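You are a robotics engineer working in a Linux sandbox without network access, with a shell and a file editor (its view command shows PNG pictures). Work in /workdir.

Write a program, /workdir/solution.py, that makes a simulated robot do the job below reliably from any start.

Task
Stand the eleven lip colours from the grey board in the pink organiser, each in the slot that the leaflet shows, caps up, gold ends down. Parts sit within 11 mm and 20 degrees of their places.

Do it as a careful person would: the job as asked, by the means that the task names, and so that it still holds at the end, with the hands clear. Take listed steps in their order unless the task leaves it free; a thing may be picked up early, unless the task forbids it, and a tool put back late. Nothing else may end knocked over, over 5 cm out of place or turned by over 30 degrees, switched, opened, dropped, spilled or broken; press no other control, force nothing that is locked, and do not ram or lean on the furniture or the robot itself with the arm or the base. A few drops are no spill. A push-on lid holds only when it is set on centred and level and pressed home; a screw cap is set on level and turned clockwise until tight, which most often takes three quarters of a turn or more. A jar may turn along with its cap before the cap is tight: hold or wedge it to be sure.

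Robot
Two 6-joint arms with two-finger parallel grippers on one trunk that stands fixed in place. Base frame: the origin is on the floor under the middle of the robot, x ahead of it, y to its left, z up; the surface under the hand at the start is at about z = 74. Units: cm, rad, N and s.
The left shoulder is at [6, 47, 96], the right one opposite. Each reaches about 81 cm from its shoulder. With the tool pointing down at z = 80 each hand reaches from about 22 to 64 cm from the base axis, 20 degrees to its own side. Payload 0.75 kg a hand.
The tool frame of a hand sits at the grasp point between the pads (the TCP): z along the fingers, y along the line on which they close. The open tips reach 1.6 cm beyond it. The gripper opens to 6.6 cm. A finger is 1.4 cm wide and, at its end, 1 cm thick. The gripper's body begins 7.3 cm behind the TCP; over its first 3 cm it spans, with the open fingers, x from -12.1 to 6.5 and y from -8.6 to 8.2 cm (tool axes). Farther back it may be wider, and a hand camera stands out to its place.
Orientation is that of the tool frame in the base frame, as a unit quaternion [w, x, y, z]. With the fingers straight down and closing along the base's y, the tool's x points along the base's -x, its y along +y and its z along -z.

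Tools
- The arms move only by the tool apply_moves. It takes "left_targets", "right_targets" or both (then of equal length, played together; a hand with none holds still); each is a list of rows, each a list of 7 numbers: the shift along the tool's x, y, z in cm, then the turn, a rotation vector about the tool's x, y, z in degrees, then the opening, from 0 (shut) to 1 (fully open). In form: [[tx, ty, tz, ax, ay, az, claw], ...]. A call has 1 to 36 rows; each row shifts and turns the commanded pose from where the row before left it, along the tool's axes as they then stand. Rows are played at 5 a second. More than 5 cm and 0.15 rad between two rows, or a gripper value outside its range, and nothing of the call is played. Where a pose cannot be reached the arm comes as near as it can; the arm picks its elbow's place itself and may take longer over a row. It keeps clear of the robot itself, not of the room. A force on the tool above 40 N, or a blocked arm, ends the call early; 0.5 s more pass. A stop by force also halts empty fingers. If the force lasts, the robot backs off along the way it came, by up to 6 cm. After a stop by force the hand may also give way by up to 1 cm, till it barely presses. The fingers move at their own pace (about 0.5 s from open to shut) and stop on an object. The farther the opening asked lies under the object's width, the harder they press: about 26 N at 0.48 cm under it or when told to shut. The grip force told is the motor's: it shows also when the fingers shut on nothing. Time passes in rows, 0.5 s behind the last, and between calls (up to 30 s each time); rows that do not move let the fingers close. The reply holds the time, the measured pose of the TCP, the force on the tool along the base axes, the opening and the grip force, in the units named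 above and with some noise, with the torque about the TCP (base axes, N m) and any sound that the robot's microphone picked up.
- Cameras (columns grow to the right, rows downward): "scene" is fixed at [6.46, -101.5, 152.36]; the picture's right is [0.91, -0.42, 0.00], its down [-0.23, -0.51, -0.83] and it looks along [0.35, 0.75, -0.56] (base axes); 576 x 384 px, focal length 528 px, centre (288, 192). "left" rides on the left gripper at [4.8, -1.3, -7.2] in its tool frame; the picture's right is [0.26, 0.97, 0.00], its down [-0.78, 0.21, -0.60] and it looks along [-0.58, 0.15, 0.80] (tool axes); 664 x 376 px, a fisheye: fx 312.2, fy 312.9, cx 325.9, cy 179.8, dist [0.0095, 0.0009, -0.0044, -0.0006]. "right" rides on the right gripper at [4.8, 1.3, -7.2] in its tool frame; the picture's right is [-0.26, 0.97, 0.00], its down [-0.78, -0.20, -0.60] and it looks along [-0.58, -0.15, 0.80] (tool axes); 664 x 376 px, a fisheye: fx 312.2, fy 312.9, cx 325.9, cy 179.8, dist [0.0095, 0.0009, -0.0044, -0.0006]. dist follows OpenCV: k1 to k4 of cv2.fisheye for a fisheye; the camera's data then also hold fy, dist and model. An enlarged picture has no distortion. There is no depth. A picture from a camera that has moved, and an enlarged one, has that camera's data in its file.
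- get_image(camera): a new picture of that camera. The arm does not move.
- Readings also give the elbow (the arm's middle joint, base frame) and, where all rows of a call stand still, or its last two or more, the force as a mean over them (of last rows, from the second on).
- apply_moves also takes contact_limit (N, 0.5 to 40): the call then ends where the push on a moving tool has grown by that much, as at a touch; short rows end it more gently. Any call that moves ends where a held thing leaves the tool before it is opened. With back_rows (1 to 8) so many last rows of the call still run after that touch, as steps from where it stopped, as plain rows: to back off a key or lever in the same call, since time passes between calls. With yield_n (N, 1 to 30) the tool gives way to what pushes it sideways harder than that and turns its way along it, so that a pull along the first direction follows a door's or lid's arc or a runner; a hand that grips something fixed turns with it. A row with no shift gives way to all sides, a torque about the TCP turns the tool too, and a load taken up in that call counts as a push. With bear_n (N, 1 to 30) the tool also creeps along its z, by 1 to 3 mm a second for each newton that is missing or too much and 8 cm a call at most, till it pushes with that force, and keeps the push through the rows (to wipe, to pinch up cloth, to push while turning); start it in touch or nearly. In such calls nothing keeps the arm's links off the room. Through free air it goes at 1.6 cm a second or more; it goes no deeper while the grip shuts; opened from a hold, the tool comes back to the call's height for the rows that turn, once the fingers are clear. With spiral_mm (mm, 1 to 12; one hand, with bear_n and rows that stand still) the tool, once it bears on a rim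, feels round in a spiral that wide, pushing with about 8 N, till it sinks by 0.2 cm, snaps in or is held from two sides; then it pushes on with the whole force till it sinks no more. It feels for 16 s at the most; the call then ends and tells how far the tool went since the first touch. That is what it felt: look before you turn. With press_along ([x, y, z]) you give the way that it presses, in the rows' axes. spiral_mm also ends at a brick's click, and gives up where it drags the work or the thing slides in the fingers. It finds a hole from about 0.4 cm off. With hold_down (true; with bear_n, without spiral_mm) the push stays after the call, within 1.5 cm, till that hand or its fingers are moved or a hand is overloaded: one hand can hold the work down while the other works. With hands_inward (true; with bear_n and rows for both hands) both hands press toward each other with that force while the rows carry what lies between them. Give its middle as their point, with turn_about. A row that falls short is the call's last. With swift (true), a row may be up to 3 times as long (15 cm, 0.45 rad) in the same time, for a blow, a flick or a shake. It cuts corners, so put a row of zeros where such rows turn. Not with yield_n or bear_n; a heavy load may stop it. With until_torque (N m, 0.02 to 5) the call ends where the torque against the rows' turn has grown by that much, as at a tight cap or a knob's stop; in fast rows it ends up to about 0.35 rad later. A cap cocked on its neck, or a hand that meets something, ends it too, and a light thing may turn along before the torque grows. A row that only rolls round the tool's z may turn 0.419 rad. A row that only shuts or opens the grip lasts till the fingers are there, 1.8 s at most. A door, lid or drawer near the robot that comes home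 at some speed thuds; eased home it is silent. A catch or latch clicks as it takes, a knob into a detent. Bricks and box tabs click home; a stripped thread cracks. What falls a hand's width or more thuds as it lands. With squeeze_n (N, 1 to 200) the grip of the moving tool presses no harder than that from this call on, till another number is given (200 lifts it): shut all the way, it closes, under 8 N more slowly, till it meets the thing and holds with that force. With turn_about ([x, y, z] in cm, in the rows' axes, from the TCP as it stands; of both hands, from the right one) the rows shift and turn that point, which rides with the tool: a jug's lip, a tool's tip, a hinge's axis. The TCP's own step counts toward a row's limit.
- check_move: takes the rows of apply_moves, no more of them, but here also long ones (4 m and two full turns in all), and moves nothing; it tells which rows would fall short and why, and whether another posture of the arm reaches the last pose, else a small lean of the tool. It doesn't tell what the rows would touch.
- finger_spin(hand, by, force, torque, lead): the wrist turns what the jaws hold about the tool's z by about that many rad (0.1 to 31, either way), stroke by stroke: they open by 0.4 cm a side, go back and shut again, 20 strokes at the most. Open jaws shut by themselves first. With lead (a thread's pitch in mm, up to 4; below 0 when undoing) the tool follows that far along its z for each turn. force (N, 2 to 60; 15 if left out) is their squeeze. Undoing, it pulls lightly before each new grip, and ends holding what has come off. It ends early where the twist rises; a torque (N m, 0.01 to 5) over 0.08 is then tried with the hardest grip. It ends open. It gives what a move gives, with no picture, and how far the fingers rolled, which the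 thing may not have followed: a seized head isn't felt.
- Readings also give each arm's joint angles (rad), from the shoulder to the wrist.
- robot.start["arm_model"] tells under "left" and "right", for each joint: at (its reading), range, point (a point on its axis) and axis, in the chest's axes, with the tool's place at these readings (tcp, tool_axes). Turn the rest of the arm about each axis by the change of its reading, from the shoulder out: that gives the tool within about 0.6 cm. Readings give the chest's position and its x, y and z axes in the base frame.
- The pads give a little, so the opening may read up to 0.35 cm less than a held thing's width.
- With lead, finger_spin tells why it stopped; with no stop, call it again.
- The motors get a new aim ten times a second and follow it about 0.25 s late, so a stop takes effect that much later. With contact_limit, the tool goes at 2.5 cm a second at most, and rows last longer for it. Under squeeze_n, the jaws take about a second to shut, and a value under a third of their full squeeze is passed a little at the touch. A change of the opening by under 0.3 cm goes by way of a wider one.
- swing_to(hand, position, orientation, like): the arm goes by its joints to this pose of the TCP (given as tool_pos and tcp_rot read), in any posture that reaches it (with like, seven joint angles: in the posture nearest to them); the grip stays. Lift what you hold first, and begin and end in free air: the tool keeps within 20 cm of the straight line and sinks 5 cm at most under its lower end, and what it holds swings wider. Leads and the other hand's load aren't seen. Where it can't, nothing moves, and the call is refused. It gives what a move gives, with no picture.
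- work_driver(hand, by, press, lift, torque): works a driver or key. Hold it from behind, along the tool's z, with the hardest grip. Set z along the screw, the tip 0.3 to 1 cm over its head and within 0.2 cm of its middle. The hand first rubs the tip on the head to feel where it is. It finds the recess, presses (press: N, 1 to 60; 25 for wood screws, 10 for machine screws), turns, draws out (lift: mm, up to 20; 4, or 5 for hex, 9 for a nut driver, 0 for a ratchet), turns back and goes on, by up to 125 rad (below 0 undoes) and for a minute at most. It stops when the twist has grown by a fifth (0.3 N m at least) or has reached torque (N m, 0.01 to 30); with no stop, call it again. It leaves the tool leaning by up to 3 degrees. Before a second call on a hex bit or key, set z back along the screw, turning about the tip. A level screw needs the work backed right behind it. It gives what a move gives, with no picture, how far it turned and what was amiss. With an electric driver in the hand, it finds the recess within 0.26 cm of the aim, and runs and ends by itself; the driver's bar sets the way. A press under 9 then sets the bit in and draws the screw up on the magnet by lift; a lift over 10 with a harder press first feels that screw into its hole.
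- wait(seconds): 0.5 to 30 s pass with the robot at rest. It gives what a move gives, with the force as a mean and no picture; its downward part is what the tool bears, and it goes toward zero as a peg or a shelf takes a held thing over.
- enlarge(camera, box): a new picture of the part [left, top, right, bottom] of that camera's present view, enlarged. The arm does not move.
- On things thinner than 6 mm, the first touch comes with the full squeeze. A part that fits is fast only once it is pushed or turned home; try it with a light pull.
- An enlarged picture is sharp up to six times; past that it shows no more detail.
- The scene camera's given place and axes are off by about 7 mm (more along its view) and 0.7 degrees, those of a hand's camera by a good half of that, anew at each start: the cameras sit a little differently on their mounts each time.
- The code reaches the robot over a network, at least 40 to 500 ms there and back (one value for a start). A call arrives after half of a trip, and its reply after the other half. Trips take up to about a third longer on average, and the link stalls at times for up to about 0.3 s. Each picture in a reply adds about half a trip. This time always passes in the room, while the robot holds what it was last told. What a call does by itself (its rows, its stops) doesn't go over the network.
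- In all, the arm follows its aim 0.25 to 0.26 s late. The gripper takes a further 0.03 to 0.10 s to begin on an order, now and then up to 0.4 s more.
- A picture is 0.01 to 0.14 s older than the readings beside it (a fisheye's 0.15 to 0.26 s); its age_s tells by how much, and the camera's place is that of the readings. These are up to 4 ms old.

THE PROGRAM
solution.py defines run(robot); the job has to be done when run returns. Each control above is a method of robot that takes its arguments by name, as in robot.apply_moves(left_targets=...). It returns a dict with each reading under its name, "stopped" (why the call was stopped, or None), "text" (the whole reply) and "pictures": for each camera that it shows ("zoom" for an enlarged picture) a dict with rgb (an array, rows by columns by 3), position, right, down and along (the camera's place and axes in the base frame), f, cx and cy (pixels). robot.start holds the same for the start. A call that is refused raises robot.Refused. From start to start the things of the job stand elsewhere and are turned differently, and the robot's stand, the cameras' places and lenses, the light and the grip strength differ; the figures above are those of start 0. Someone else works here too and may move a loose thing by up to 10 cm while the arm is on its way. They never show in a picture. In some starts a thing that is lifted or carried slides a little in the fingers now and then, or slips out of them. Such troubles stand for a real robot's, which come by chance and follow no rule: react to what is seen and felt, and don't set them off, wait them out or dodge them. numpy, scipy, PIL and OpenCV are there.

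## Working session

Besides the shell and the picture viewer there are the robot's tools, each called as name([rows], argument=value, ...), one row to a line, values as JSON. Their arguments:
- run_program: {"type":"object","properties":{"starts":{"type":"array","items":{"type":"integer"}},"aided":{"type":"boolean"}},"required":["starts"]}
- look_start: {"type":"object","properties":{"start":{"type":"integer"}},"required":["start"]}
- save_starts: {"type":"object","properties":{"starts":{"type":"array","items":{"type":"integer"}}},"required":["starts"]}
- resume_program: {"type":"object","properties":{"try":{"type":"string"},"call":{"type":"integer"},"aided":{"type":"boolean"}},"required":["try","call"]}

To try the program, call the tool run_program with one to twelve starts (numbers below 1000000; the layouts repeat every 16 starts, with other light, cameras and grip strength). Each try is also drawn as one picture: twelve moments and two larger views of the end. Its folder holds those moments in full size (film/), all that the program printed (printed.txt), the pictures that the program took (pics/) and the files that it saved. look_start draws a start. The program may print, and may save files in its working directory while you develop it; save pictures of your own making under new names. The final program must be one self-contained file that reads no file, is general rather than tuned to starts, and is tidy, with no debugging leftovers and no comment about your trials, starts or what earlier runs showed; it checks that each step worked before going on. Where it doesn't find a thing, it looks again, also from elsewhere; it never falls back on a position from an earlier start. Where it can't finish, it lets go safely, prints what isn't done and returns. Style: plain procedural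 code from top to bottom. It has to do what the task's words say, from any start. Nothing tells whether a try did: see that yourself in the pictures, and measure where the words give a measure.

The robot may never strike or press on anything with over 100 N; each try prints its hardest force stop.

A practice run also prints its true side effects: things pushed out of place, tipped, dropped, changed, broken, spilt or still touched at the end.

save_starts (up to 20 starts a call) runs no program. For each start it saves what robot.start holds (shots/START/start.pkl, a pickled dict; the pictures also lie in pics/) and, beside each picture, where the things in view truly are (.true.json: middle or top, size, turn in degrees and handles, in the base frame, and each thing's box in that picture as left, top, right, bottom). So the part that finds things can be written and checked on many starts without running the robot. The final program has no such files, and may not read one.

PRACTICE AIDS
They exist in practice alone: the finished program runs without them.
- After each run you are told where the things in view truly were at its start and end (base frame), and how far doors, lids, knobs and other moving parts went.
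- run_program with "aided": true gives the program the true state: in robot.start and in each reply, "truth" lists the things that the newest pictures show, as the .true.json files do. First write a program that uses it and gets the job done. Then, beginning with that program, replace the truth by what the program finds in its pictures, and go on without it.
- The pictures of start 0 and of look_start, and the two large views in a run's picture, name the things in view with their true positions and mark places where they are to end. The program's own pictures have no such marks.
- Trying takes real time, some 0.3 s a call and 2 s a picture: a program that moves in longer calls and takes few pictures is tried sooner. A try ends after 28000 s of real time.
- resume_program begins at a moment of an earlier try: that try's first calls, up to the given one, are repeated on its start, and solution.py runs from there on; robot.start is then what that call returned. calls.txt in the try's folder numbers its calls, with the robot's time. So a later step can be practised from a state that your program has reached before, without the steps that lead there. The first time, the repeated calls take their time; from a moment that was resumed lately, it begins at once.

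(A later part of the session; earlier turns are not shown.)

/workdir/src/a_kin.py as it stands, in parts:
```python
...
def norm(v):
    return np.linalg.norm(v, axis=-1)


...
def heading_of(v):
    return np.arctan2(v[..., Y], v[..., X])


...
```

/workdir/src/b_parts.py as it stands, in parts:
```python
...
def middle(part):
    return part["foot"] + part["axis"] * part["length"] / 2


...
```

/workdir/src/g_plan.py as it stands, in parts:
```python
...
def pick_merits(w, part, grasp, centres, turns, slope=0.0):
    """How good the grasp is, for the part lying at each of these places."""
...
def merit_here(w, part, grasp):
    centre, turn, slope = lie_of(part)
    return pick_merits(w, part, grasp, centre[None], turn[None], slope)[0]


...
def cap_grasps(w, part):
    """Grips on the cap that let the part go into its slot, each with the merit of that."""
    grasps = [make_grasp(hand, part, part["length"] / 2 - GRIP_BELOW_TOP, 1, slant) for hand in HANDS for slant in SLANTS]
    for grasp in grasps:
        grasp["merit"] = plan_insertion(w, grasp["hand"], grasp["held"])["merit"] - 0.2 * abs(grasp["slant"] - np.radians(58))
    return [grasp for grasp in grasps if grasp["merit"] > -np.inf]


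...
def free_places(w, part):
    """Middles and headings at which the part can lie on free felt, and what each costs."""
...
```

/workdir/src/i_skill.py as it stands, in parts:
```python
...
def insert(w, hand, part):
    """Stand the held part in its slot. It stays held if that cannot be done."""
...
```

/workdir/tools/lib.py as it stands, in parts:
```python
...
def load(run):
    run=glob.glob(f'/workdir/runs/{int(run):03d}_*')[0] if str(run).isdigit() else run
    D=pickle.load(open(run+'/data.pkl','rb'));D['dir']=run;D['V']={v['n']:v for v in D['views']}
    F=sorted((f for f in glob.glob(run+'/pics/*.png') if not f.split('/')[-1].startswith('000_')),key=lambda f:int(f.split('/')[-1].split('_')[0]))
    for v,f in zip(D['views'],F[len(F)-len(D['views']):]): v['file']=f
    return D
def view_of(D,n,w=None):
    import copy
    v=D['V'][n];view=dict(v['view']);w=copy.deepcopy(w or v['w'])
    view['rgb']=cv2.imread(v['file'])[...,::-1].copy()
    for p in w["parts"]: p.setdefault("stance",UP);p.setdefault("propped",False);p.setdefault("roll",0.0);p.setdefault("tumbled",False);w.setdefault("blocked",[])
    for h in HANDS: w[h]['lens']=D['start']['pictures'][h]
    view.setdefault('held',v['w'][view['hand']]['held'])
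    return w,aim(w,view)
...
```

```bash
cd /workdir && cat src/a_kin.py src/b_parts.py src/c_move.py
```

```text
"""Stand eleven lip colours in the stepped organiser, as its leaflet shows.

Each part is taken by its cap with slanted fingers, turned upright and lowered into its slot. A part that cannot be
taken like that where it lies is first laid down somewhere better. The arms are calibrated against the organiser's
rims, as their own cameras see them. All that is known of the world is kept in the dict w.
"""
import time

import cv2
import numpy as np
from scipy.spatial.transform import Rotation

# ---------------------------------------------------------------- geometry and kinematics
HANDS = ("right", "left")
SIDE = {"right": 1, "left": -1}
X, Y, Z = 0, 1, 2
UP = np.array([0.0, 0.0, 1.0])
JOINT_LOW = np.array([-3.054, -1.815, 0.035, -3.054, -1.833, -3.054])
JOINT_HIGH = np.array([3.054, 1.222, 3.107, 3.054, 2.199, 3.054])
JOINT_MARGIN = np.array([0.1, 0.045, 0.5, 0.12, 0.2, 0.12])
UPPER_ARM = np.array([5.955, 0.0, 30.0])
FOREARM, HAND_LENGTH = 30.0, 20.0
WRIST_TO_TOOL = np.array([[0.0, 0.0, 1.0], [0.0, 1.0, 0.0], [-1.0, 0.0, 0.0]])
FULL_OPENING = 6.6


def norm(v):
    return np.linalg.norm(v, axis=-1)


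def unit(v):
    return v / (norm(v)[..., None] + 1e-12)


def rot(axis, angle):
    """Rotation about a coordinate axis; for an array of angles, an array of matrices."""
    i, j = (axis + 1) % 3, (axis + 2) % 3
    R = np.zeros(np.shape(angle) + (3, 3))
    R[..., axis, axis] = 1
    R[..., i, i] = R[..., j, j] = np.cos(angle)
    R[..., j, i] = np.sin(angle)
    R[..., i, j] = -np.sin(angle)
    return R


def rot_vec(v):
    return cv2.Rodrigues(np.asarray(v, float))[0]


def vec_of(R):
    return Rotation.from_matrix(R).as_rotvec()


def heading(angle):
    return rot(Z, angle)[..., X]


def heading_of(v):
    return np.arctan2(v[..., Y], v[..., X])


def placed(points, p, R):
    """Points given in a frame, for one pose of that frame or an array of poses."""
    return p[..., None, :] + points @ np.swapaxes(R, -1, -2)


def grid(*axes):
    return np.stack(np.meshgrid(*axes, indexing="ij"), -1).reshape(-1, len(axes))


def shoulder(hand):
    return np.array([6.0, -47.0 * SIDE[hand], 96.0])


def forward(hand, q):
    """Place and axes of the tool at the six joint angles q."""
    s, q = SIDE[hand], np.transpose(q)
    waist = rot(Z, s * q[0])
    forearm = waist @ rot(Y, q[1] + q[2] - np.pi / 2)
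    wrist = shoulder(hand) + waist @ rot(Y, q[1]) @ UPPER_ARM + FOREARM * forearm[..., X]
    R = forearm @ rot(X, s * q[3]) @ rot(Y, q[4]) @ rot(X, s * q[5]) @ WRIST_TO_TOOL
    return wrist + HAND_LENGTH * R[..., Z], R


def inverse(hand, p, R):
    """Joint angles (elbow up, wrist not flipped) for a tool pose; beyond the arm's length the elbow is straight."""
    s = SIDE[hand]
    wrist = p - HAND_LENGTH * R[..., Z] - shoulder(hand)
    a, b = norm(UPPER_ARM), FOREARM
    d = np.clip(norm(wrist), 5, a + b - 1e-3)
    turn, rise = heading_of(wrist), np.arcsin(unit(wrist)[..., Z])
    lift = np.arctan2(UPPER_ARM[Z], UPPER_ARM[X]) - rise - np.arccos((a * a + d * d - b * b) / (2 * a * d))
    pitch = np.arccos((b * b + d * d - a * a) / (2 * b * d)) - rise
    M = rot(Y, -pitch) @ rot(Z, -turn) @ R @ WRIST_TO_TOOL.T
    return np.stack([s * turn, lift, pitch - lift + np.pi / 2, s * np.arctan2(M[..., 1, 0], -M[..., 2, 0]),
                     np.arccos(np.clip(M[..., 0, 0], -1, 1)), s * np.arctan2(M[..., 0, 1], M[..., 0, 2])], -1)


def strain(hand, p, R):
    """What a pose costs the arm: 0 if easy, more if stretched or with a straight wrist, infinite out of range."""
    q = inverse(hand, p, R)
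    elbow, bend, rolls = q[..., 2], q[..., 4], np.abs(q[..., [3, 5]])
    inside = np.all((q > JOINT_LOW + JOINT_MARGIN) & (q < JOINT_HIGH - JOINT_MARGIN), -1) & (bend > 0.28)
    cost = np.maximum(0.9 - elbow, 0) + 3 * np.maximum(q[..., 1] - 1.1, 0) + np.maximum(0.5 - bend, 0) + np.maximum(rolls - [2.4, 2.75], 0).sum(-1)
    return np.where(inside, 0.5 * cost, np.inf)


def robust_fit(miss, x, mean, covariance, noise, tolerance):
    """Values near the mean that make miss(x) small, where misses beyond the tolerance count little; and their covariance."""
    prior = np.linalg.inv(covariance)
    for _ in range(3):
        r = miss(x)
        J = np.column_stack([(miss(x + step) - r) / 1e-4 for step in 1e-4 * np.eye(len(x))])
        weight = 1 / (1 + (r / tolerance) ** 2) / noise ** 2
        information = prior + J.T @ (J * weight[:, None])
        x = x - np.linalg.solve(information, J.T @ (weight * r) + prior @ (x - mean))
    return x, np.linalg.inv(information)


# ---------------------------------------------------------------- the things of the job
PITCH, WALL, SLOT_DEPTH = 2.7, 0.3, 3.0
RIM = (3.4, 4.6, 5.8)  # rim heights of the front, middle and back row
BOARD_HALF, BOARD_THICKNESS = np.array([14.5, 29.0]), 0.8
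# length, radius, length of the lower part (coloured body or gold end), where the cap begins, row
KINDS = {"gloss": (10.6, 0.9, 6.9, 7.2, 2), "tint": (8.8, 0.9, 5.47, 5.77, 1), "lipstick": (7.5, 1.02, 2.96, 2.96, 0)}
# The leaflet's steps; each row from left to right, seen from the low front.
LEAFLET = (("gloss", ("red", "yellow", "purple", "green")),
           ("tint", ("blue", "orange", "pink", "teal")),
           ("lipstick", ("black", "white", None, "brown")))
# w["estimate"] holds, for each arm, the errors of its joints and of its camera's mount, then the organiser's pose.
ARM_ERRORS = {"right": slice(0, 12), "left": slice(12, 24)}
ORGANISER = slice(24, 28)


def leaflet_parts():
    """One record a lip colour: 'foot' is its lower end, 'axis' points from there to the cap.

    Once it is in its slot, 'stance' is that axis in the organiser's own axes. A part that was lost and found again may have
    'tumbled': it may then be 'propped' on something or, if it is a square tint, have a 'roll' about its axis."""
    parts = []
    for kind, colours in LEAFLET:
        length, radius, lower, cap, row = KINDS[kind]
        for column, colour in enumerate(colours):
            if colour:
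                paint = {"gloss": (colour, "white"), "tint": (colour, "black"), "lipstick": ("gold", colour)}[kind]
                parts.append(dict(name=f"{colour} {kind}", kind=kind, length=length, radius=radius, lower=lower, cap=cap, paint=paint,
                                  row=row, column=column, state="lost", foot=None, axis=None, stance=UP,
                                  tumbled=False, propped=False, roll=0.0, misses=0, unseen=0))
    return parts


def parts_that_are(w, state):
    return [part for part in w["parts"] if part["state"] == state]


def middle(part):
    return part["foot"] + part["axis"] * part["length"] / 2


def top(part):
    return part["foot"] + part["axis"] * part["length"]


def lie_of(part):
    """Middle, heading and slope of a lying part."""
    return middle(part), heading_of(part["axis"]), np.arcsin(part["axis"][Z])


def organiser_pose(w):
    pose = w["estimate"][ORGANISER]
    return pose[:3], rot(Z, pose[3])


def board_height(w):
    return w["estimate"][ORGANISER][Z]


def slot_mouth(w, part):
    """Middle of the part's slot at the height of its rim."""
    place, R = organiser_pose(w)
    return place + R @ [(part["column"] - 1.5) * PITCH, (part["row"] - 1) * PITCH, RIM[part["row"]]]


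def stood(w, part):
    """A copy of the part that stands in its slot."""
    axis = organiser_pose(w)[1] @ part["stance"]
    return dict(part, state="standing", foot=slot_mouth(w, part) - SLOT_DEPTH / 2 * (UP + axis), axis=axis)


def carried(held, p, R):
    """A part given in the tool's frame, where it is at this tool pose."""
    return dict(held, state="held", foot=p + R @ held["foot"], axis=R @ held["axis"])


def on_board(w, points):
    """Points in the board's axes: x away from the robot, y to the left, z above the felt."""
    x, y, turn = w["board"]
    return (points - [x, y, board_height(w)]) @ rot(Z, turn)


def from_board(w, points):
    x, y, turn = w["board"]
    return points @ rot(Z, -turn) + [x, y, board_height(w)]


def ground_height(w, points):
    """Height of the board under each point, or of the table if the point is beside the board."""
    return board_height(w) - BOARD_THICKNESS * np.any(np.abs(on_board(w, points)[..., :2]) > BOARD_HALF + 0.7, -1)


# ---------------------------------------------------------------- clearance
def box_points(low, high, step):
    points = grid(*[np.linspace(a, b, int(np.ceil((b - a) / step)) + 1) for a, b in zip(low, high)])
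    return points[np.any((points == low) | (points == high), axis=1)]


def finger_section(z):
    """Extent of a finger at z in the tool frame: least x, greatest x, thickness."""
    return (np.interp(z, [-7.3, -4.7, 1.6], [-2.9, -3.15, -0.6]),
            np.interp(z, [-7.3, -4.8, -3.5, 1.6], [2.0, 2.5, 1.5, 0.7]),
            np.interp(z, [-4.0, 1.6], [2.7, 0.7]))


def finger_points(gap):
    points = []
    for z in (1.6, 0.8, 0, -0.8, -1.8, -3, -4.5, -6):
        low, high, thick = finger_section(z)
        points += [(x, side * (gap / 2 + y), z) for x in np.linspace(low, high, 3) for y in (0, thick) for side in (1, -1)]
    return np.array(points)


BODY_BOXES = np.array([[[-3.6, -8.4, -10.5], [2.9, 8.4, -7.3]],  # the bar that carries the fingers
                       [[3.6, -2.6, -9.6], [6.3, 2.6, -7.2]],  # the hand camera
                       [[-3.5, -3.5, -24], [3.5, 3.5, -11]]])  # motor and wrist
BODY = np.vstack([*[box_points(low, high, step) for (low, high), step in zip(BODY_BOXES, (2.2, 2.7, 4.4))],
                  [(x, y, z) for y in (-2.2, 0, 2.2) for x, z in  # the bracket on the other side
                   ((-12.1, -12.1), (-10.9, -9.9), (-9, -10.7), (-7.1, -11.3), (-5, -11), (-8.4, -14))]])


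def rod_points(part):
    return part["foot"][..., None, :] + np.linspace(0, part["length"], 9)[:, None] * part["axis"][..., None, :]


def rod_distance(points, part):
    d = points - middle(part)
    along = d @ part["axis"]
    across = np.sqrt(np.maximum((d * d).sum(-1) - along ** 2, 0)) - part["radius"]
    along = np.abs(along) - part["length"] / 2
    return np.minimum(np.maximum(across, along), 0) + np.hypot(np.maximum(across, 0), np.maximum(along, 0))


def box_distance(points, centre, half):
    d = np.abs(points - centre) - half
    return norm(np.maximum(d, 0)) + np.minimum(d.max(-1), 0)


def organiser_distance(w, points):
    place, R = organiser_pose(w)
    local = (points - place) @ R
    return np.min([box_distance(local, [0, (row - 1) * PITCH, 0], [2 * PITCH + WALL / 2, (PITCH + WALL) / 2, height])
                   for row, height in enumerate(RIM)], 0)


def room_distance(w, points):
    """Distance to the robot's platform, and to the space kept for the leaflet behind the board and the things beside it."""
    platform = np.maximum(points[:, X] - 17.5, points[:, Z] - 84.3)
    x, y, z = on_board(w, points).T
    leaflet = np.maximum((BOARD_HALF[X] + 4 + 0.7 * z - x) * 0.82, z - 27)
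    left = np.maximum(BOARD_HALF[Y] + 4.5 - y, z - 9 - np.clip(y - BOARD_HALF[Y] - 4.5, 0, 7))
    right = np.maximum(BOARD_HALF[Y] + 5 + y, z - 4)
    return np.min([platform, leaflet, left, right], 0)


def clearance(w, points, but=None):
    """Distance from each point to the nearest thing but the board and the given part; true up to 4 cm."""
    flat = points.reshape(-1, 3)
    nearest = room_distance(w, flat)

    def within(corners, margin):
        index = np.flatnonzero(flat[:, Z] < corners[:, Z].max() + margin)
        for axis in (Y, X):
            value = flat[index, axis]
            index = index[(value > corners[:, axis].min() - margin) & (value < corners[:, axis].max() + margin)]
        return index

    near = within(organiser_pose(w)[0][None], 11)
    nearest[near] = np.minimum(nearest[near], organiser_distance(w, flat[near]))
    for part in w["parts"]:
        if part["state"] in ("lying", "standing") and not (but and part["name"] == but["name"]):
            near = within(rod_points(part), 5)
            nearest[near] = np.minimum(nearest[near], rod_distance(flat[near], part))
    return nearest.reshape(points.shape[:-1])


def body_clearance(w, p, R):
    """Least room round the hand without its fingers; none at a pose from which it has been held back before."""
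    body = placed(BODY, p, R)
    room = np.minimum(clearance(w, body), body[..., Z] - board_height(w)).min(-1)
    for part in parts_that_are(w, "standing"):  # a cap is slim enough to pass between the body's points
        cap = (top(part) - 0.7 * part["axis"] - p)[..., None, :] @ R
        room = np.minimum(room, box_distance(cap, BODY_BOXES.mean(1), np.ptp(BODY_BOXES, axis=1) / 2).min(-1) - part["radius"])
    for place, axes in w["blocked"]:
        room = np.where((norm(p - place) < 1.5) & ((R * axes).sum((-2, -1)) > 2.85), np.minimum(room, 0), room)
    return room


def hand_clearance(w, p, R, gap, but=None):
    """Least room round the fingers, and round the rest of the hand."""
    return clearance(w, placed(finger_points(gap), p, R), but).min(-1), body_clearance(w, p, R)


# ---------------------------------------------------------------- moving
# Friction makes each joint rest short of its command, by about this much after a move down and after a move up its range.
FIRST_LAG = np.array([[-0.002, -0.033, -0.017, -0.004, -0.006, -0.004], [0.002, 0.004, 0.0, 0.004, 0.006, 0.004]])
LAG_SPREAD = np.array([0.012, 0.035, 0.025, 0.015, 0.015, 0.015])
PARKED = np.array([0.55, -0.55, 2.05, 0.0, 1.6, 0.0])
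SHOULDER_RISE = np.array([0, 0.02, 0, 0, 0, 0])  # taken from the joint angles, it lifts the hand by about 1 cm


def pose_read(reply, hand):
    w, x, y, z = reply[hand + "_tcp_rot"]
    return np.array(reply[hand + "_tool_pos"]), Rotation.from_quat([x, y, z, w]).as_matrix()


def note(w, reply):
    for hand in HANDS:
        w[hand].update(q=inverse(hand, *pose_read(reply, hand)), gap=reply[hand + "_gripper_width"],
                       force=np.array(reply[hand + "_wrist_force"]))
    return reply


def tool_pose(w, hand, q=None):
    """Where the tool truly is at these joint readings, or at the last ones."""
    return forward(hand, (w[hand]["q"] if q is None else q) + w["estimate"][ARM_ERRORS[hand]][:6])


def joints_for(w, hand, p, R):
    return inverse(hand, p, R) - w["estimate"][ARM_ERRORS[hand]][:6]


def rest(w, hand):
    """Command the pose in which the arm is, so that the command is known again."""
    arm = w[hand]
    p, R = forward(hand, arm["q"])
    x, y, z, s = Rotation.from_matrix(R).as_quat()
    arm["command"] = arm["q"].copy()
    try:
        note(w, w["robot"].swing_to(hand=hand, position=p.tolist(), orientation=[s, x, y, z], like=np.insert(arm["q"], 2, 0).tolist()))
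    except w["robot"].Refused:
        note(w, w["robot"].wait(seconds=0.5))


def rows_through(hand, commands, opening, pace):
    """Rows that lead through these joint commands, then stand still while the arm settles."""
    rows = []
    for a, b in zip(commands, commands[1:]):
        if np.any(a != b):
            shares = np.linspace(0, 1, 25)
            p, R = forward(hand, a + shares[:, None] * (b - a))
            needed = np.maximum(norm(np.diff(p, axis=0)) / pace, norm(vec_of(np.swapaxes(R[:-1], 1, 2) @ R[1:])) / 0.135)
            needed = np.r_[0, np.cumsum(np.maximum(needed, np.abs(b - a).max() / 24 / 0.14))]
            shares = np.interp(np.linspace(0, needed[-1], 2 + int(needed[-1])), needed, shares)
            p, R = forward(hand, a + shares[:, None] * (b - a))
            rows += [[*(R[i].T @ (p[i + 1] - p[i])), *np.degrees(vec_of(R[i].T @ R[i + 1])), opening] for i in range(len(p) - 1)]
    return np.array(rows + 2 * [[0, 0, 0, 0, 0, 0, opening]]).tolist()


def follow(w, hand, path, pace=3.5, free_air=False):
    """Move through joint readings, commanding each joint ahead by its lag. False if the move was stopped."""
    arm = w[hand]
    if free_air:
        arm["lag"] = arm["usual_lag"].copy()
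    path = np.vstack([arm["q"], path])
    commands, going = [arm["command"]], np.zeros(6)
    for a, b in zip(path, path[1:]):
        moves = np.abs(b - a) > 2e-4
        lag = np.where(b > a, arm["lag"][1], arm["lag"][0])
        turns_back = moves & (np.sign(b - a) != going) & ((a + lag - commands[-1]) * np.sign(b - a) > 0.004)
        commands.append(np.where(turns_back, a + lag, commands[-1]))
        commands.append(np.clip(np.where(moves, b + lag, commands[-1]), JOINT_LOW + 0.02, JOINT_HIGH - 0.02))
        going = np.where(moves, np.sign(b - a), going)
    rows = rows_through(hand, commands, arm["opening"], pace)
    for first in range(0, len(rows), 36):
        try:
            reply = note(w, w["robot"].apply_moves(**{hand + "_targets": rows[first:first + 36]}))
        except w["robot"].Refused:
            reply = None
        if not reply or reply["stopped"] or "out of reach" in reply["text"]:
            rest(w, hand)
            return False
    if np.abs(arm["q"] - path[-1]).max() > 0.12:
        rest(w, hand)
        return False
    arm["command"] = commands[-1]
    went = going == [[-1], [1]]
    lag = np.clip(arm["command"] - arm["q"], FIRST_LAG - LAG_SPREAD, FIRST_LAG + LAG_SPREAD)
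    if free_air:
        arm["usual_lag"] += 0.4 * (lag - arm["usual_lag"]) * (went & (np.abs(path[-1] - path[-2]) > 0.04))
    arm["lag"] = np.where(went, np.clip(lag, arm["usual_lag"] - LAG_SPREAD / 3, arm["usual_lag"] + LAG_SPREAD / 3), arm["lag"])
    return True


def line(w, hand, start, end):
    """Joint readings along the straight way from one tool pose to another."""
    turn = vec_of(end[1] @ start[1].T)
    shares = np.linspace(0, 1, 2 + int(max(norm(end[0] - start[0]) / 2.5, norm(turn) / 0.1)))[1:, None]
    return joints_for(w, hand, start[0] + shares * (end[0] - start[0]), Rotation.from_rotvec(shares * turn).as_matrix() @ start[1])


def shift(w, hand, step, pace=2.0):
    p, R = tool_pose(w, hand)
    return follow(w, hand, line(w, hand, (p, R), (p + step, R)), pace)


def nudge(w, hand, point, target):
    """Bring a point of the tool to the target with the arm's first three joints. Gives how far off it comes to rest."""
    q = w[hand]["q"].copy()
    for _ in range(3):
        p, R = tool_pose(w, hand, q + 1e-4 * np.eye(6)[:4] * [1, 1, 1, 0, 0, 0])
        at = p + R @ point
        q[:3] += np.linalg.solve((at[:3] - at[3]).T / 1e-4, target - at[3])
    follow(w, hand, q, 1.0)
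    p, R = tool_pose(w, hand)
    return p + R @ point - target


def set_gap(w, hand, gap):
    arm = w[hand]
    arm["opening"] = gap / FULL_OPENING
    note(w, w["robot"].apply_moves(**{hand + "_targets": [[0, 0, 0, 0, 0, 0, arm["opening"]]]}))


def room_round(w, hand, q):
    """Least room round the hand and what it holds, at each of these joint readings."""
    arm = w[hand]
    p, R = tool_pose(w, hand, q)
    points = placed(finger_points(arm["gap"]), p, R)
    room = np.minimum(np.minimum(clearance(w, points), points[..., Z] - board_height(w)).min(-1), body_clearance(w, p, R))
    if arm["held"]:
        points = placed(rod_points(arm["held"]), p, R)
        room = np.minimum(room, np.minimum(clearance(w, points), points[..., Z] - board_height(w)).min(-1) - arm["held"]["radius"])
    return room


def way_to(w, hand, goal):
    """Joint readings that lead to the goal clear of things: direct, or up and over. None if there is no such way."""
    ends = np.array([w[hand]["q"], goal])
    p, R = tool_pose(w, hand, ends)
    inward = unit((shoulder(hand) - p) * [1, 1, 0])
    best = (-np.inf, None)
    for rise, arch, draw_in in ((0, 0, 0), (4, 0, 0), (4, 5, 0), (8, 4, 0), (8, 4, 3), (12, 6, 0), (12, 6, 6), (16, 8, 10), (16, 20, 0)):
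        raised = joints_for(w, hand, p + rise * UP + draw_in * inward, R)
        awkward = (raised[:, 2] < 0.45) | (raised[:, 4] < 0.2) | (np.abs(raised - ends).max(1) > 1.2)
        awkward |= np.any((raised < JOINT_LOW + 0.05) | (raised > JOINT_HIGH - 0.05), 1)
        raised[awkward] = ends[awkward] - rise * SHOULDER_RISE
        path = np.array([ends[0], raised[0], raised.mean(0) - arch * SHOULDER_RISE, raised[1], ends[1]] if rise else ends)
        dense = np.vstack([np.linspace(a, b, 2 + int(np.abs(b - a).max() / 0.04)) for a, b in zip(path, path[1:])])
        room = room_round(w, hand, dense)
        gone = np.r_[0, np.cumsum(norm(np.diff(dense, axis=0) * [50, 50, 40, 12, 20, 8]))]
        spare = (room - np.minimum(3.0, np.minimum(room[0] + 0.12 * gone, room[-1] + 0.12 * (gone[-1] - gone)) - 0.3)).min()
        if spare > best[0] and room.min() > min(room[0], room[-1], 1) - 0.7:
            best = (spare, path[1:])
        if best[0] >= 0:
            break
    return best[1]


def travel(w, hand, goal):
    """Go to these joint readings. False if it did not get there."""
    path = way_to(w, hand, goal)
    return path is not None and follow(w, hand, path, free_air=True)


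def park(w, hand):
    if np.abs(w[hand]["q"] - PARKED).max() > 0.1:
        travel(w, hand, PARKED)


def use(w, hand):
    """Get the other hand out of this one's way."""
    park(w, HANDS[1 - HANDS.index(hand)])
```

```bash
cd /workdir && cat dev/hook.py tools/lib.py tools/offplan.py tools/brief.sh tools/build.sh; grep -n "white" runs/020_start68/log.txt | head -40 | cut -c1-260
```

```text
# ================= development only
import pickle as _pk, time as _tm, copy as _cp
_D = dict(views=[], calls=[], notes=[], n=0)
_LOGF = open("log.txt", "w")
def say(*a):
    print(f"[{_D['n']}]", *[np.round(x, 2) if isinstance(x, (np.ndarray, float, np.floating)) else x for x in a], file=_LOGF, flush=True)
def _lite(w):
    return _cp.deepcopy({k: ({a: b for a, b in v.items() if a != "lens"} if k in HANDS else v) for k, v in w.items() if k != "robot"})
class _Proxy:
    def __init__(s, r): s.r = r; s.start = r.start; s.Refused = r.Refused
    def __getattr__(s, name):
        def call(**k):
            try: out = getattr(s.r, name)(**k)
            except s.r.Refused as e:
                say("REFUSED", name, e); raise
            _D["n"] += 1
            _D["calls"].append(dict(n=_D["n"], name=name, k=k, r={a: b for a, b in out.items() if a not in ("pictures",)}))
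            if out.get("truth"): _D["truth"] = {**_D.get("truth", {}), **{t["name"]: t for t in (out["truth"]["things"] if isinstance(out["truth"], dict) else out["truth"])}}
            if out.get("stopped"): say("STOPPED", out["stopped"])
            if "out of reach" in out.get("text", ""): say("SHORT", [l for l in out["text"].split("\n") if "out of reach" in l])
            snd = [l for l in out.get("text", "").split("\n") if "sound" in l.lower() or "heard" in l.lower()]
            if snd: say("SOUND", snd)
            return out
        return call
_take_view = take_view
def take_view(w, *a, **k):
    v = _take_view(w, *a, **k); v["n"] = _D["n"]
    _D["views"].append(dict(n=_D["n"], view={a: b for a, b in v.items() if a != "rgb"}, w=_lite(w), zoom=v.get("model") != "fisheye", truth=_cp.deepcopy(_D.get("truth"))))
    return v
def _spy(name, show):
    f = globals().get(name)
    if f is None: return
    def g(*a, **k):
        t = _tm.process_time(); out = f(*a, **k); say(name, *show(a, out), f"{_tm.process_time()-t:.1f}s"); return out
    globals()[name] = g
def _true(w, p):
    c, k = p["name"].split(); T = _D.get("truth") or {}
    t, o = T.get(c + (" lipstick" if k == "lipstick" else " lip " + k)), T.get("pink stepped organiser")
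    return ("T", middle(p) - t["centre"] - np.r_[w["estimate"][24:26] - o["centre"][:2], board_height(w) - 74.8]) if t and o else ()
_spy("fit_organiser", lambda a, o: (float(o[0]), o[1][24:27] - a[0]["estimate"][24:27], float(np.degrees(o[1][27] - a[0]["estimate"][27]))))
_spy("calibrate", lambda a, o: (a[1], len(o), np.degrees(a[0]["estimate"][ARM_ERRORS[a[1]]][:9]), a[0]["estimate"][ARM_ERRORS[a[1]]][9:]))
def _rod(a, o):
    A = rod_axes(a[2], a[3]); _D.setdefault("fits", []).append(dict(n=a[1]["n"], prior=dict(a[2]), side=a[3], doubt=a[4], fit=dict(o[0]), quality=o[1]))
    return (a[2]["name"], a[2]["state"] + "-propped" * a[2]["propped"] + f"-roll{np.degrees(o[0]['roll']):.0f}" * bool(o[0]["roll"]), float(o[1]), "top", (rod_points(o[0])[-1] - rod_points(a[2])[-1]) @ A, "foot", (o[0]["foot"] - a[2]["foot"]) @ A, *_true(a[0], o[0]))
_spy("fit_rod", _rod)
_way = way_to
def way_to(w, hand, goal):
    o = _way(w, hand, goal)
    if o is None: say("NOWAY", hand, w[hand]["q"], goal)
    return o
_spy("rims_in_place", lambda a, o: (o,))
_spy("nudge", lambda a, o: (a[3][2], o, a[0][a[1]]["force"]))
_spy("set_gap", lambda a, o: (a[1], a[2], a[0][a[1]]["gap"]))
_spy("plan_move", lambda a, o: (a[1]["name"], "EARLY" * (len(a) > 2), float(o["merit"]), *((o["grasp"]["hand"], np.degrees(o["grasp"]["slant"]), o["place"] and np.r_[o["place"][0][:2], np.degrees(o["place"][1])]) if "grasp" in o else ())))
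_spy("come_to_slot", lambda a, o: (o, float(a[2]["merit"]), np.degrees([a[2]["bearing"], a[2]["lean"]]), a[2]["depth"]))
_spy("lower_into_slot", lambda a, o: (o,))
_spy("stands", lambda a, o: (a[2]["name"], o, a[2]["stance"][:2]))
_st = straighten
def straighten(w, part):
    s = part["stance"].copy(); o = _st(w, part)
    if s[2] < 0.99: say("straighten", part["name"], s[:2], o)
    return o
_spy("match_propped", lambda a, o: (a[2]["name"], float(o[0])))
_spy("plan_push", lambda a, o: (a[1]["name"], o and (round(float(o["merit"]), 2), o["hand"], (o["p"][-1] - o["p"][1]).round(1), o["R"][:, 2].round(2))))
_spy("begin_stroke", lambda a, o: (o,))
_spy("search_organiser", lambda a, o: (o, a[0]["estimate"][24:28]))
_spy("fit_board", lambda a, o: (a[0]["board"],))
_spy("scan", lambda a, o: ("lost:", [p["name"] for p in parts_that_are(a[0], "lost")], "doubtful", len(o)))
_spy("pick", lambda a, o: (a[1]["name"], o, a[1]["state"]))
_spy("make_move", lambda a, o: ("=====", a[1]["name"], a[1]["state"]))
_run = run
def run(robot):
    try: _run(_Proxy(robot))
    finally:
        say("END")
        _D["start"] = {k: v for k, v in robot.start.items()}
        _pk.dump(_D, open("data.pkl", "wb"))
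import glob,pickle,sys,json,time
exec(''.join(open(f).read() for f in sorted(glob.glob('/workdir/src/*.py'))),globals())
np.set_printoptions(precision=2,suppress=True,linewidth=200)
def load(run):
    run=glob.glob(f'/workdir/runs/{int(run):03d}_*')[0] if str(run).isdigit() else run
    D=pickle.load(open(run+'/data.pkl','rb'));D['dir']=run;D['V']={v['n']:v for v in D['views']}
    F=sorted((f for f in glob.glob(run+'/pics/*.png') if not f.split('/')[-1].startswith('000_')),key=lambda f:int(f.split('/')[-1].split('_')[0]))
    for v,f in zip(D['views'],F[len(F)-len(D['views']):]): v['file']=f
    return D
def view_of(D,n,w=None):
    import copy
    v=D['V'][n];view=dict(v['view']);w=copy.deepcopy(w or v['w'])
    view['rgb']=cv2.imread(v['file'])[...,::-1].copy()
    for p in w["parts"]: p.setdefault("stance",UP);p.setdefault("propped",False);p.setdefault("roll",0.0);p.setdefault("tumbled",False);w.setdefault("blocked",[])
    for h in HANDS: w[h]['lens']=D['start']['pictures'][h]
    view.setdefault('held',v['w'][view['hand']]['held'])
    return w,aim(w,view)
def save(name,rgb): cv2.imwrite(name,np.ascontiguousarray(np.clip(np.nan_to_num(rgb),0,255).astype(np.uint8)[...,::-1]))
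def sheet(name,ims,cols):
    h=max(i.shape[0] for i in ims);wd=max(i.shape[1] for i in ims)
    out=np.zeros((h*((len(ims)+cols-1)//cols),wd*cols,3),np.float32)
    for k,i in enumerate(ims): out[k//cols*h:k//cols*h+i.shape[0],k%cols*wd:k%cols*wd+i.shape[1]]=i if i.ndim==3 else i[...,None]
    save(name,out)
def true_name(p):
    c,k=p['name'].split();return c+(' lipstick' if k=='lipstick' else ' lip '+k)
def all_truth(D):
    T={}
    for v in D['views'][::-1]: T.update(v['truth'] or {})
    return T
def cal_view(D,n):
    import os
    w=D['V'][n]['w']
    if os.path.exists(D['dir']+'/cal.pkl') and n<57+10*('011' in D['dir']): w=dict(w,**pickle.load(open(D['dir']+'/cal.pkl','rb')))
    return view_of(D,n,w)
SURVEYS=sorted(glob.glob('/workdir/runs/011_*'))+['/workdir/runs/009_start3','/workdir/runs/010_start104']
import sys;sys.path.insert(0,'/workdir/tools')
from lib import *
def true_name(p):
    c,k=p['name'].split();return c+(' lipstick' if k=='lipstick' else ' lip '+k)
def truth_world(T):
    w=dict(parts=leaflet_parts(),estimate=np.zeros(28),blocked=[])
    o=T['pink stepped organiser'];w['estimate'][24:28]=[*o['centre'][:2],74.8,np.radians(o['yaw'])]
    b=T['grey felt board'];w['board']=np.array([*b['centre'][:2],np.radians(b['yaw']+90)])
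    for p in w['parts']:
        t=T[true_name(p)]
        p['axis']=heading(np.radians(t['yaw']+90));p['foot']=np.array(t['centre'])-p['axis']*p['length']/2;p['state']='lying'
    return w
def things_of(s):
    T={'brown lipstick':dict(centre=[58.7,16.6,75.8],yaw=100)}
    for c in('scene','left','right'):
        for t in json.load(open(f'/workdir/shots/{s%16}/pics/000_{c}.true.json'))['things']: T[t['name']]=t
    return T
def lay(part,m):
    c,t=m['place'];part.update(axis=heading(t),foot=c-heading(t)*part['length']/2);return f" {m['grasp']['hand'][0]}{'~'*bool(m['grasp']['twist'])}{m['merit']:.1f}>"
if __name__=='__main__':
  for s in map(int,sys.argv[1:]):
    w=truth_world(things_of(s));out=[];t0=time.time();n=0
    for row in(2,1,0):
      for part in row_order(w,[p for p in w['parts'] if p['row']==row]):
        later=with_standing(w,[part])
        for o in w['parts']:
            if o is not part and o['state']=='lying' and norm((middle(o)-slot_mouth(w,part))[:2])<16 and shut_in(w,later,o):
                m=plan_move(w,o,with_standing(w,[p for p in w['parts'] if p['row']>o['row'] or p is part]))
                out.append('EARLY '+o['name'][:3]+(lay(o,m) if m['merit']>0 else ' NONE'));n+=1
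        txt=part['name'][:3]+'['
        for k in range(4):
            m=plan_move(w,part)
            if 'grasp' not in m: txt+='NONE';break
            if m['place'] is None:
                g=m['grasp'];pl=plan_insertion(w,g['hand'],g['held'])
                txt+=f" {g['hand'][0].upper()}{m['merit']:.1f} s{np.degrees(g['slant']):.0f} b{np.degrees(pl['bearing']):.0f} l{np.degrees(pl['lean']):.0f} d{pl['depth']}";break
            txt+=lay(part,m);n+=1
        out.append(txt.replace('[ ','[')+']' if any(x in txt for x in ('-0','-1','0.0','0.1','0.2','0.3','0.4','~','NONE')) else '');part.update(stood(w,part))
    print(s,f'{time.time()-t0:.0f}s n={n}',' '.join(o for o in out if o).replace(' l0','').replace(' d1.6','').replace('0.','.'),flush=True)
#!/bin/bash
# brief.sh RUNPREFIX : one short line per move, plus anything unusual
for d in /workdir/runs/$1*; do echo "== $(basename $d): $(cat $d/printed.txt | tail -2 | tr '\n' ' ' | cut -c1-200)"
awk '/plan_move/{m=$0; sub(/^\[[0-9]*\] plan_move /,"",m); gsub(/ +/," ",m); split(m,a," "); e=(a[3]=="EARLY"); mv=substr(a[1],1,3) substr(a[2],1,1) (e?"E":"") ":" a[3+e] substr(a[4+e],1,1) int(a[5+e]); if(a[3+e]<-0.4)printf "%s(giveup) ",mv}
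/lower_into_slot False/{x=x "B"} /rims_in_place False/{x=x "R"} /stands .* False/{x=x "S"} /pick .* False/{x=x "P"} /left the tool/{x=x "!slip"} /STOPPED/&&!/left the tool/{x=x "!STOP"} /SHORT/{x=x "!short"} /SOUND/{x=x "!snd"} /REFUSED/{x=x "!ref"} /NOWAY/{x=x "!noway"} /DROPPED/{x=x "D"} /come_to_slot False/{x=x "C"} /plan_push .* \(/{x=x "U"} /begin_stroke False/{x=x "u"} /lying-propped/{x=x "/"} /straighten.*True/{x=x "^"} /straighten.*False/{x=x "v"}
/=====/{printf "%s%s%s%s ",$1,mv,($6=="standing"?"+":($6=="lying"?"-":"?")),x; x=""} /END/{print $1,x}' $d/log.txt; done
#!/bin/bash
# usage: build.sh            -> final program;  build.sh dev [extra.py] -> with logging hooks
cd /workdir
if [ "$1" = dev ]; then cat src/*.py $2 dev/hook.py > solution.py; else cat src/*.py > solution.py; fi
python -c "import ast;ast.parse(open('solution.py').read())" && wc -l solution.py
27:[53] scan lost: ['red gloss', 'green gloss', 'blue tint', 'pink tint', 'teal tint', 'white lipstick'] doubtful 0 3.4s
29:[53] scan lost: ['red gloss', 'green gloss', 'blue tint', 'pink tint', 'teal tint', 'white lipstick'] doubtful 1 1.1s
31:[53] fit_rod white lipstick lying 0.64 top [ 0.3   0.   -0.32] foot [-0.15  0.   -0.3 ] T [-0.46 -0.01  0.02] 0.3s
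370:[407] plan_move white lipstick  0.56 right 90.0 [ 43.24 -25.28 330.  ] 5.7s
372:[411] fit_rod white lipstick lying 0.81 top [-0.08  0.14 -0.27] foot [-0.06  0.14 -0.27] T [-0.17  0.01  0.18] 0.3s
376:[416] pick white lipstick True held 0.4s
380:[422] make_move ===== white lipstick lying 0.4s
381:[422] plan_move white lipstick  0.57 right 90.0 [ 43.24 -25.28 330.  ] 5.8s
383:[425] fit_rod white lipstick lying 0.79 top [-0.26  0.17  0.  ] foot [-0.16  0.17  0.  ] T [-0.19  0.04  0.19] 0.3s
387:[430] pick white lipstick True held 0.4s
391:[436] make_move ===== white lipstick lying 0.4s
392:[436] plan_move white lipstick  0.57 right 90.0 [ 43.24 -25.28 330.  ] 5.7s
394:[439] fit_rod white lipstick lying 0.79 top [0.08 0.14 0.4 ] foot [0.07 0.15 0.4 ] T [-0.21 -0.02  0.17] 0.3s
398:[444] pick white lipstick True held 0.3s
402:[450] make_move ===== white lipstick lying 0.4s
403:[450] plan_move white lipstick  0.57 right 90.0 [ 43.24 -25.28 330.  ] 5.6s
405:[453] fit_rod white lipstick lying 0.8 top [-0.01  0.15  0.15] foot [0.01 0.15 0.15] T [-0.17  0.04  0.17] 0.3s
409:[458] pick white lipstick True held 0.4s
413:[464] make_move ===== white lipstick lying 0.4s
414:[464] plan_move white lipstick  0.57 right 90.0 [ 43.24 -25.28 330.  ] 5.7s
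416:[467] fit_rod white lipstick lying 0.79 top [-0.02  0.16  0.21] foot [0.02 0.16 0.21] T [-0.21  0.01  0.18] 0.4s
420:[472] pick white lipstick True held 0.4s
424:[478] make_move ===== white lipstick lying 0.5s
425:[478] plan_move white lipstick  0.57 right 90.0 [ 43.24 -25.28 330.  ] 6.9s
427:[481] fit_rod white lipstick lying 0.8 top [-0.01  0.16  0.24] foot [-0.    0.16  0.24] T [-0.19  0.09  0.18] 0.4s
431:[486] pick white lipstick True held 0.5s
435:[492] make_move ===== white lipstick lying 0.5s
436:[492] plan_move white lipstick  0.57 right 90.0 [ 43.24 -25.28 330.  ] 7.3s
438:[495] fit_rod white lipstick lying 0.79 top [ 0.    0.14 -0.05] foot [-0.03  0.14 -0.05] T [-0.24  0.03  0.16] 0.3s
442:[500] pick white lipstick True held 0.4s
446:[506] make_move ===== white lipstick lying 0.4s
447:[506] plan_move white lipstick  0.57 right 90.0 [ 43.24 -25.28 330.  ] 6.1s
449:[509] fit_rod white lipstick lying 0.8 top [0.03 0.16 0.05] foot [-0.07  0.17  0.05] T [-0.26  0.08  0.19] 0.4s
453:[514] pick white lipstick True held 0.5s
457:[520] make_move ===== white lipstick lying 0.5s
458:[520] plan_move white lipstick  0.57 right 90.0 [ 43.24 -25.28 330.  ] 5.9s
460:[523] fit_rod white lipstick lying 0.8 top [-0.01  0.18 -0.02] foot [ 0.03  0.18 -0.02] T [-0.21  0.04  0.2 ] 0.3s
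464:[528] pick white lipstick True held 0.3s
468:[534] make_move ===== white lipstick lying 0.4s
524:[575] plan_move white lipstick  0.57 right 90.0 [ 43.24 -25.28 330.  ] 6.1s
```

```bash
cd /workdir && cat > /tmp/d68.py <<'E'
import sys;sys.path.insert(0,'/workdir/tools')
from lib import *
D=load('/workdir/runs/020_start68')
w,_=view_of(D,453)
part=[p for p in w['parts'] if p['name']=='white lipstick'][0]
finals=cap_grasps(w,part)
for g in finals: print(g['hand'],np.degrees(g['slant']),round(g['merit'],2),round(merit_here(w,part,g),2))
centres,turns,cost=free_places(w,part)
print(len(centres))
def merits_there(world, grasps):
    return np.array([np.clip(pick_merits(world, part, grasp, centres, turns), -9, grasp["merit"]) for grasp in grasps])
worth=merits_there(w,finals).max(0)
print('worth max',worth.max(), centres[worth.argmax()], np.degrees(turns[worth.argmax()]))
i=np.argmin(norm(centres-middle(part))+np.abs(np.angle(np.exp(1j*(turns-heading_of(part['axis'])))))*10)
print(centres[i],np.degrees(turns[i]),worth[i],cost[i],middle(part),np.degrees(heading_of(part['axis'])))
E
python /tmp/d68.py
```

```text
right 45.0 -0.35 0.64
right 55.0 -0.22 1.0
right 65.0 -0.22 1.0
right 75.0 -0.47 1.0
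left 45.0 0.93 -inf
left 55.0 0.85 -inf
left 65.0 0.82 -inf
left 75.0 -0.17 -inf
3926
worth max 0.925771235541109 [38.5  10.91 75.69] 90.0
[ 43.24 -25.28  75.69] 330.0 -0.21600772837158275 0.0 [ 43.24 -25.28  75.69] -30.00000000000003
```

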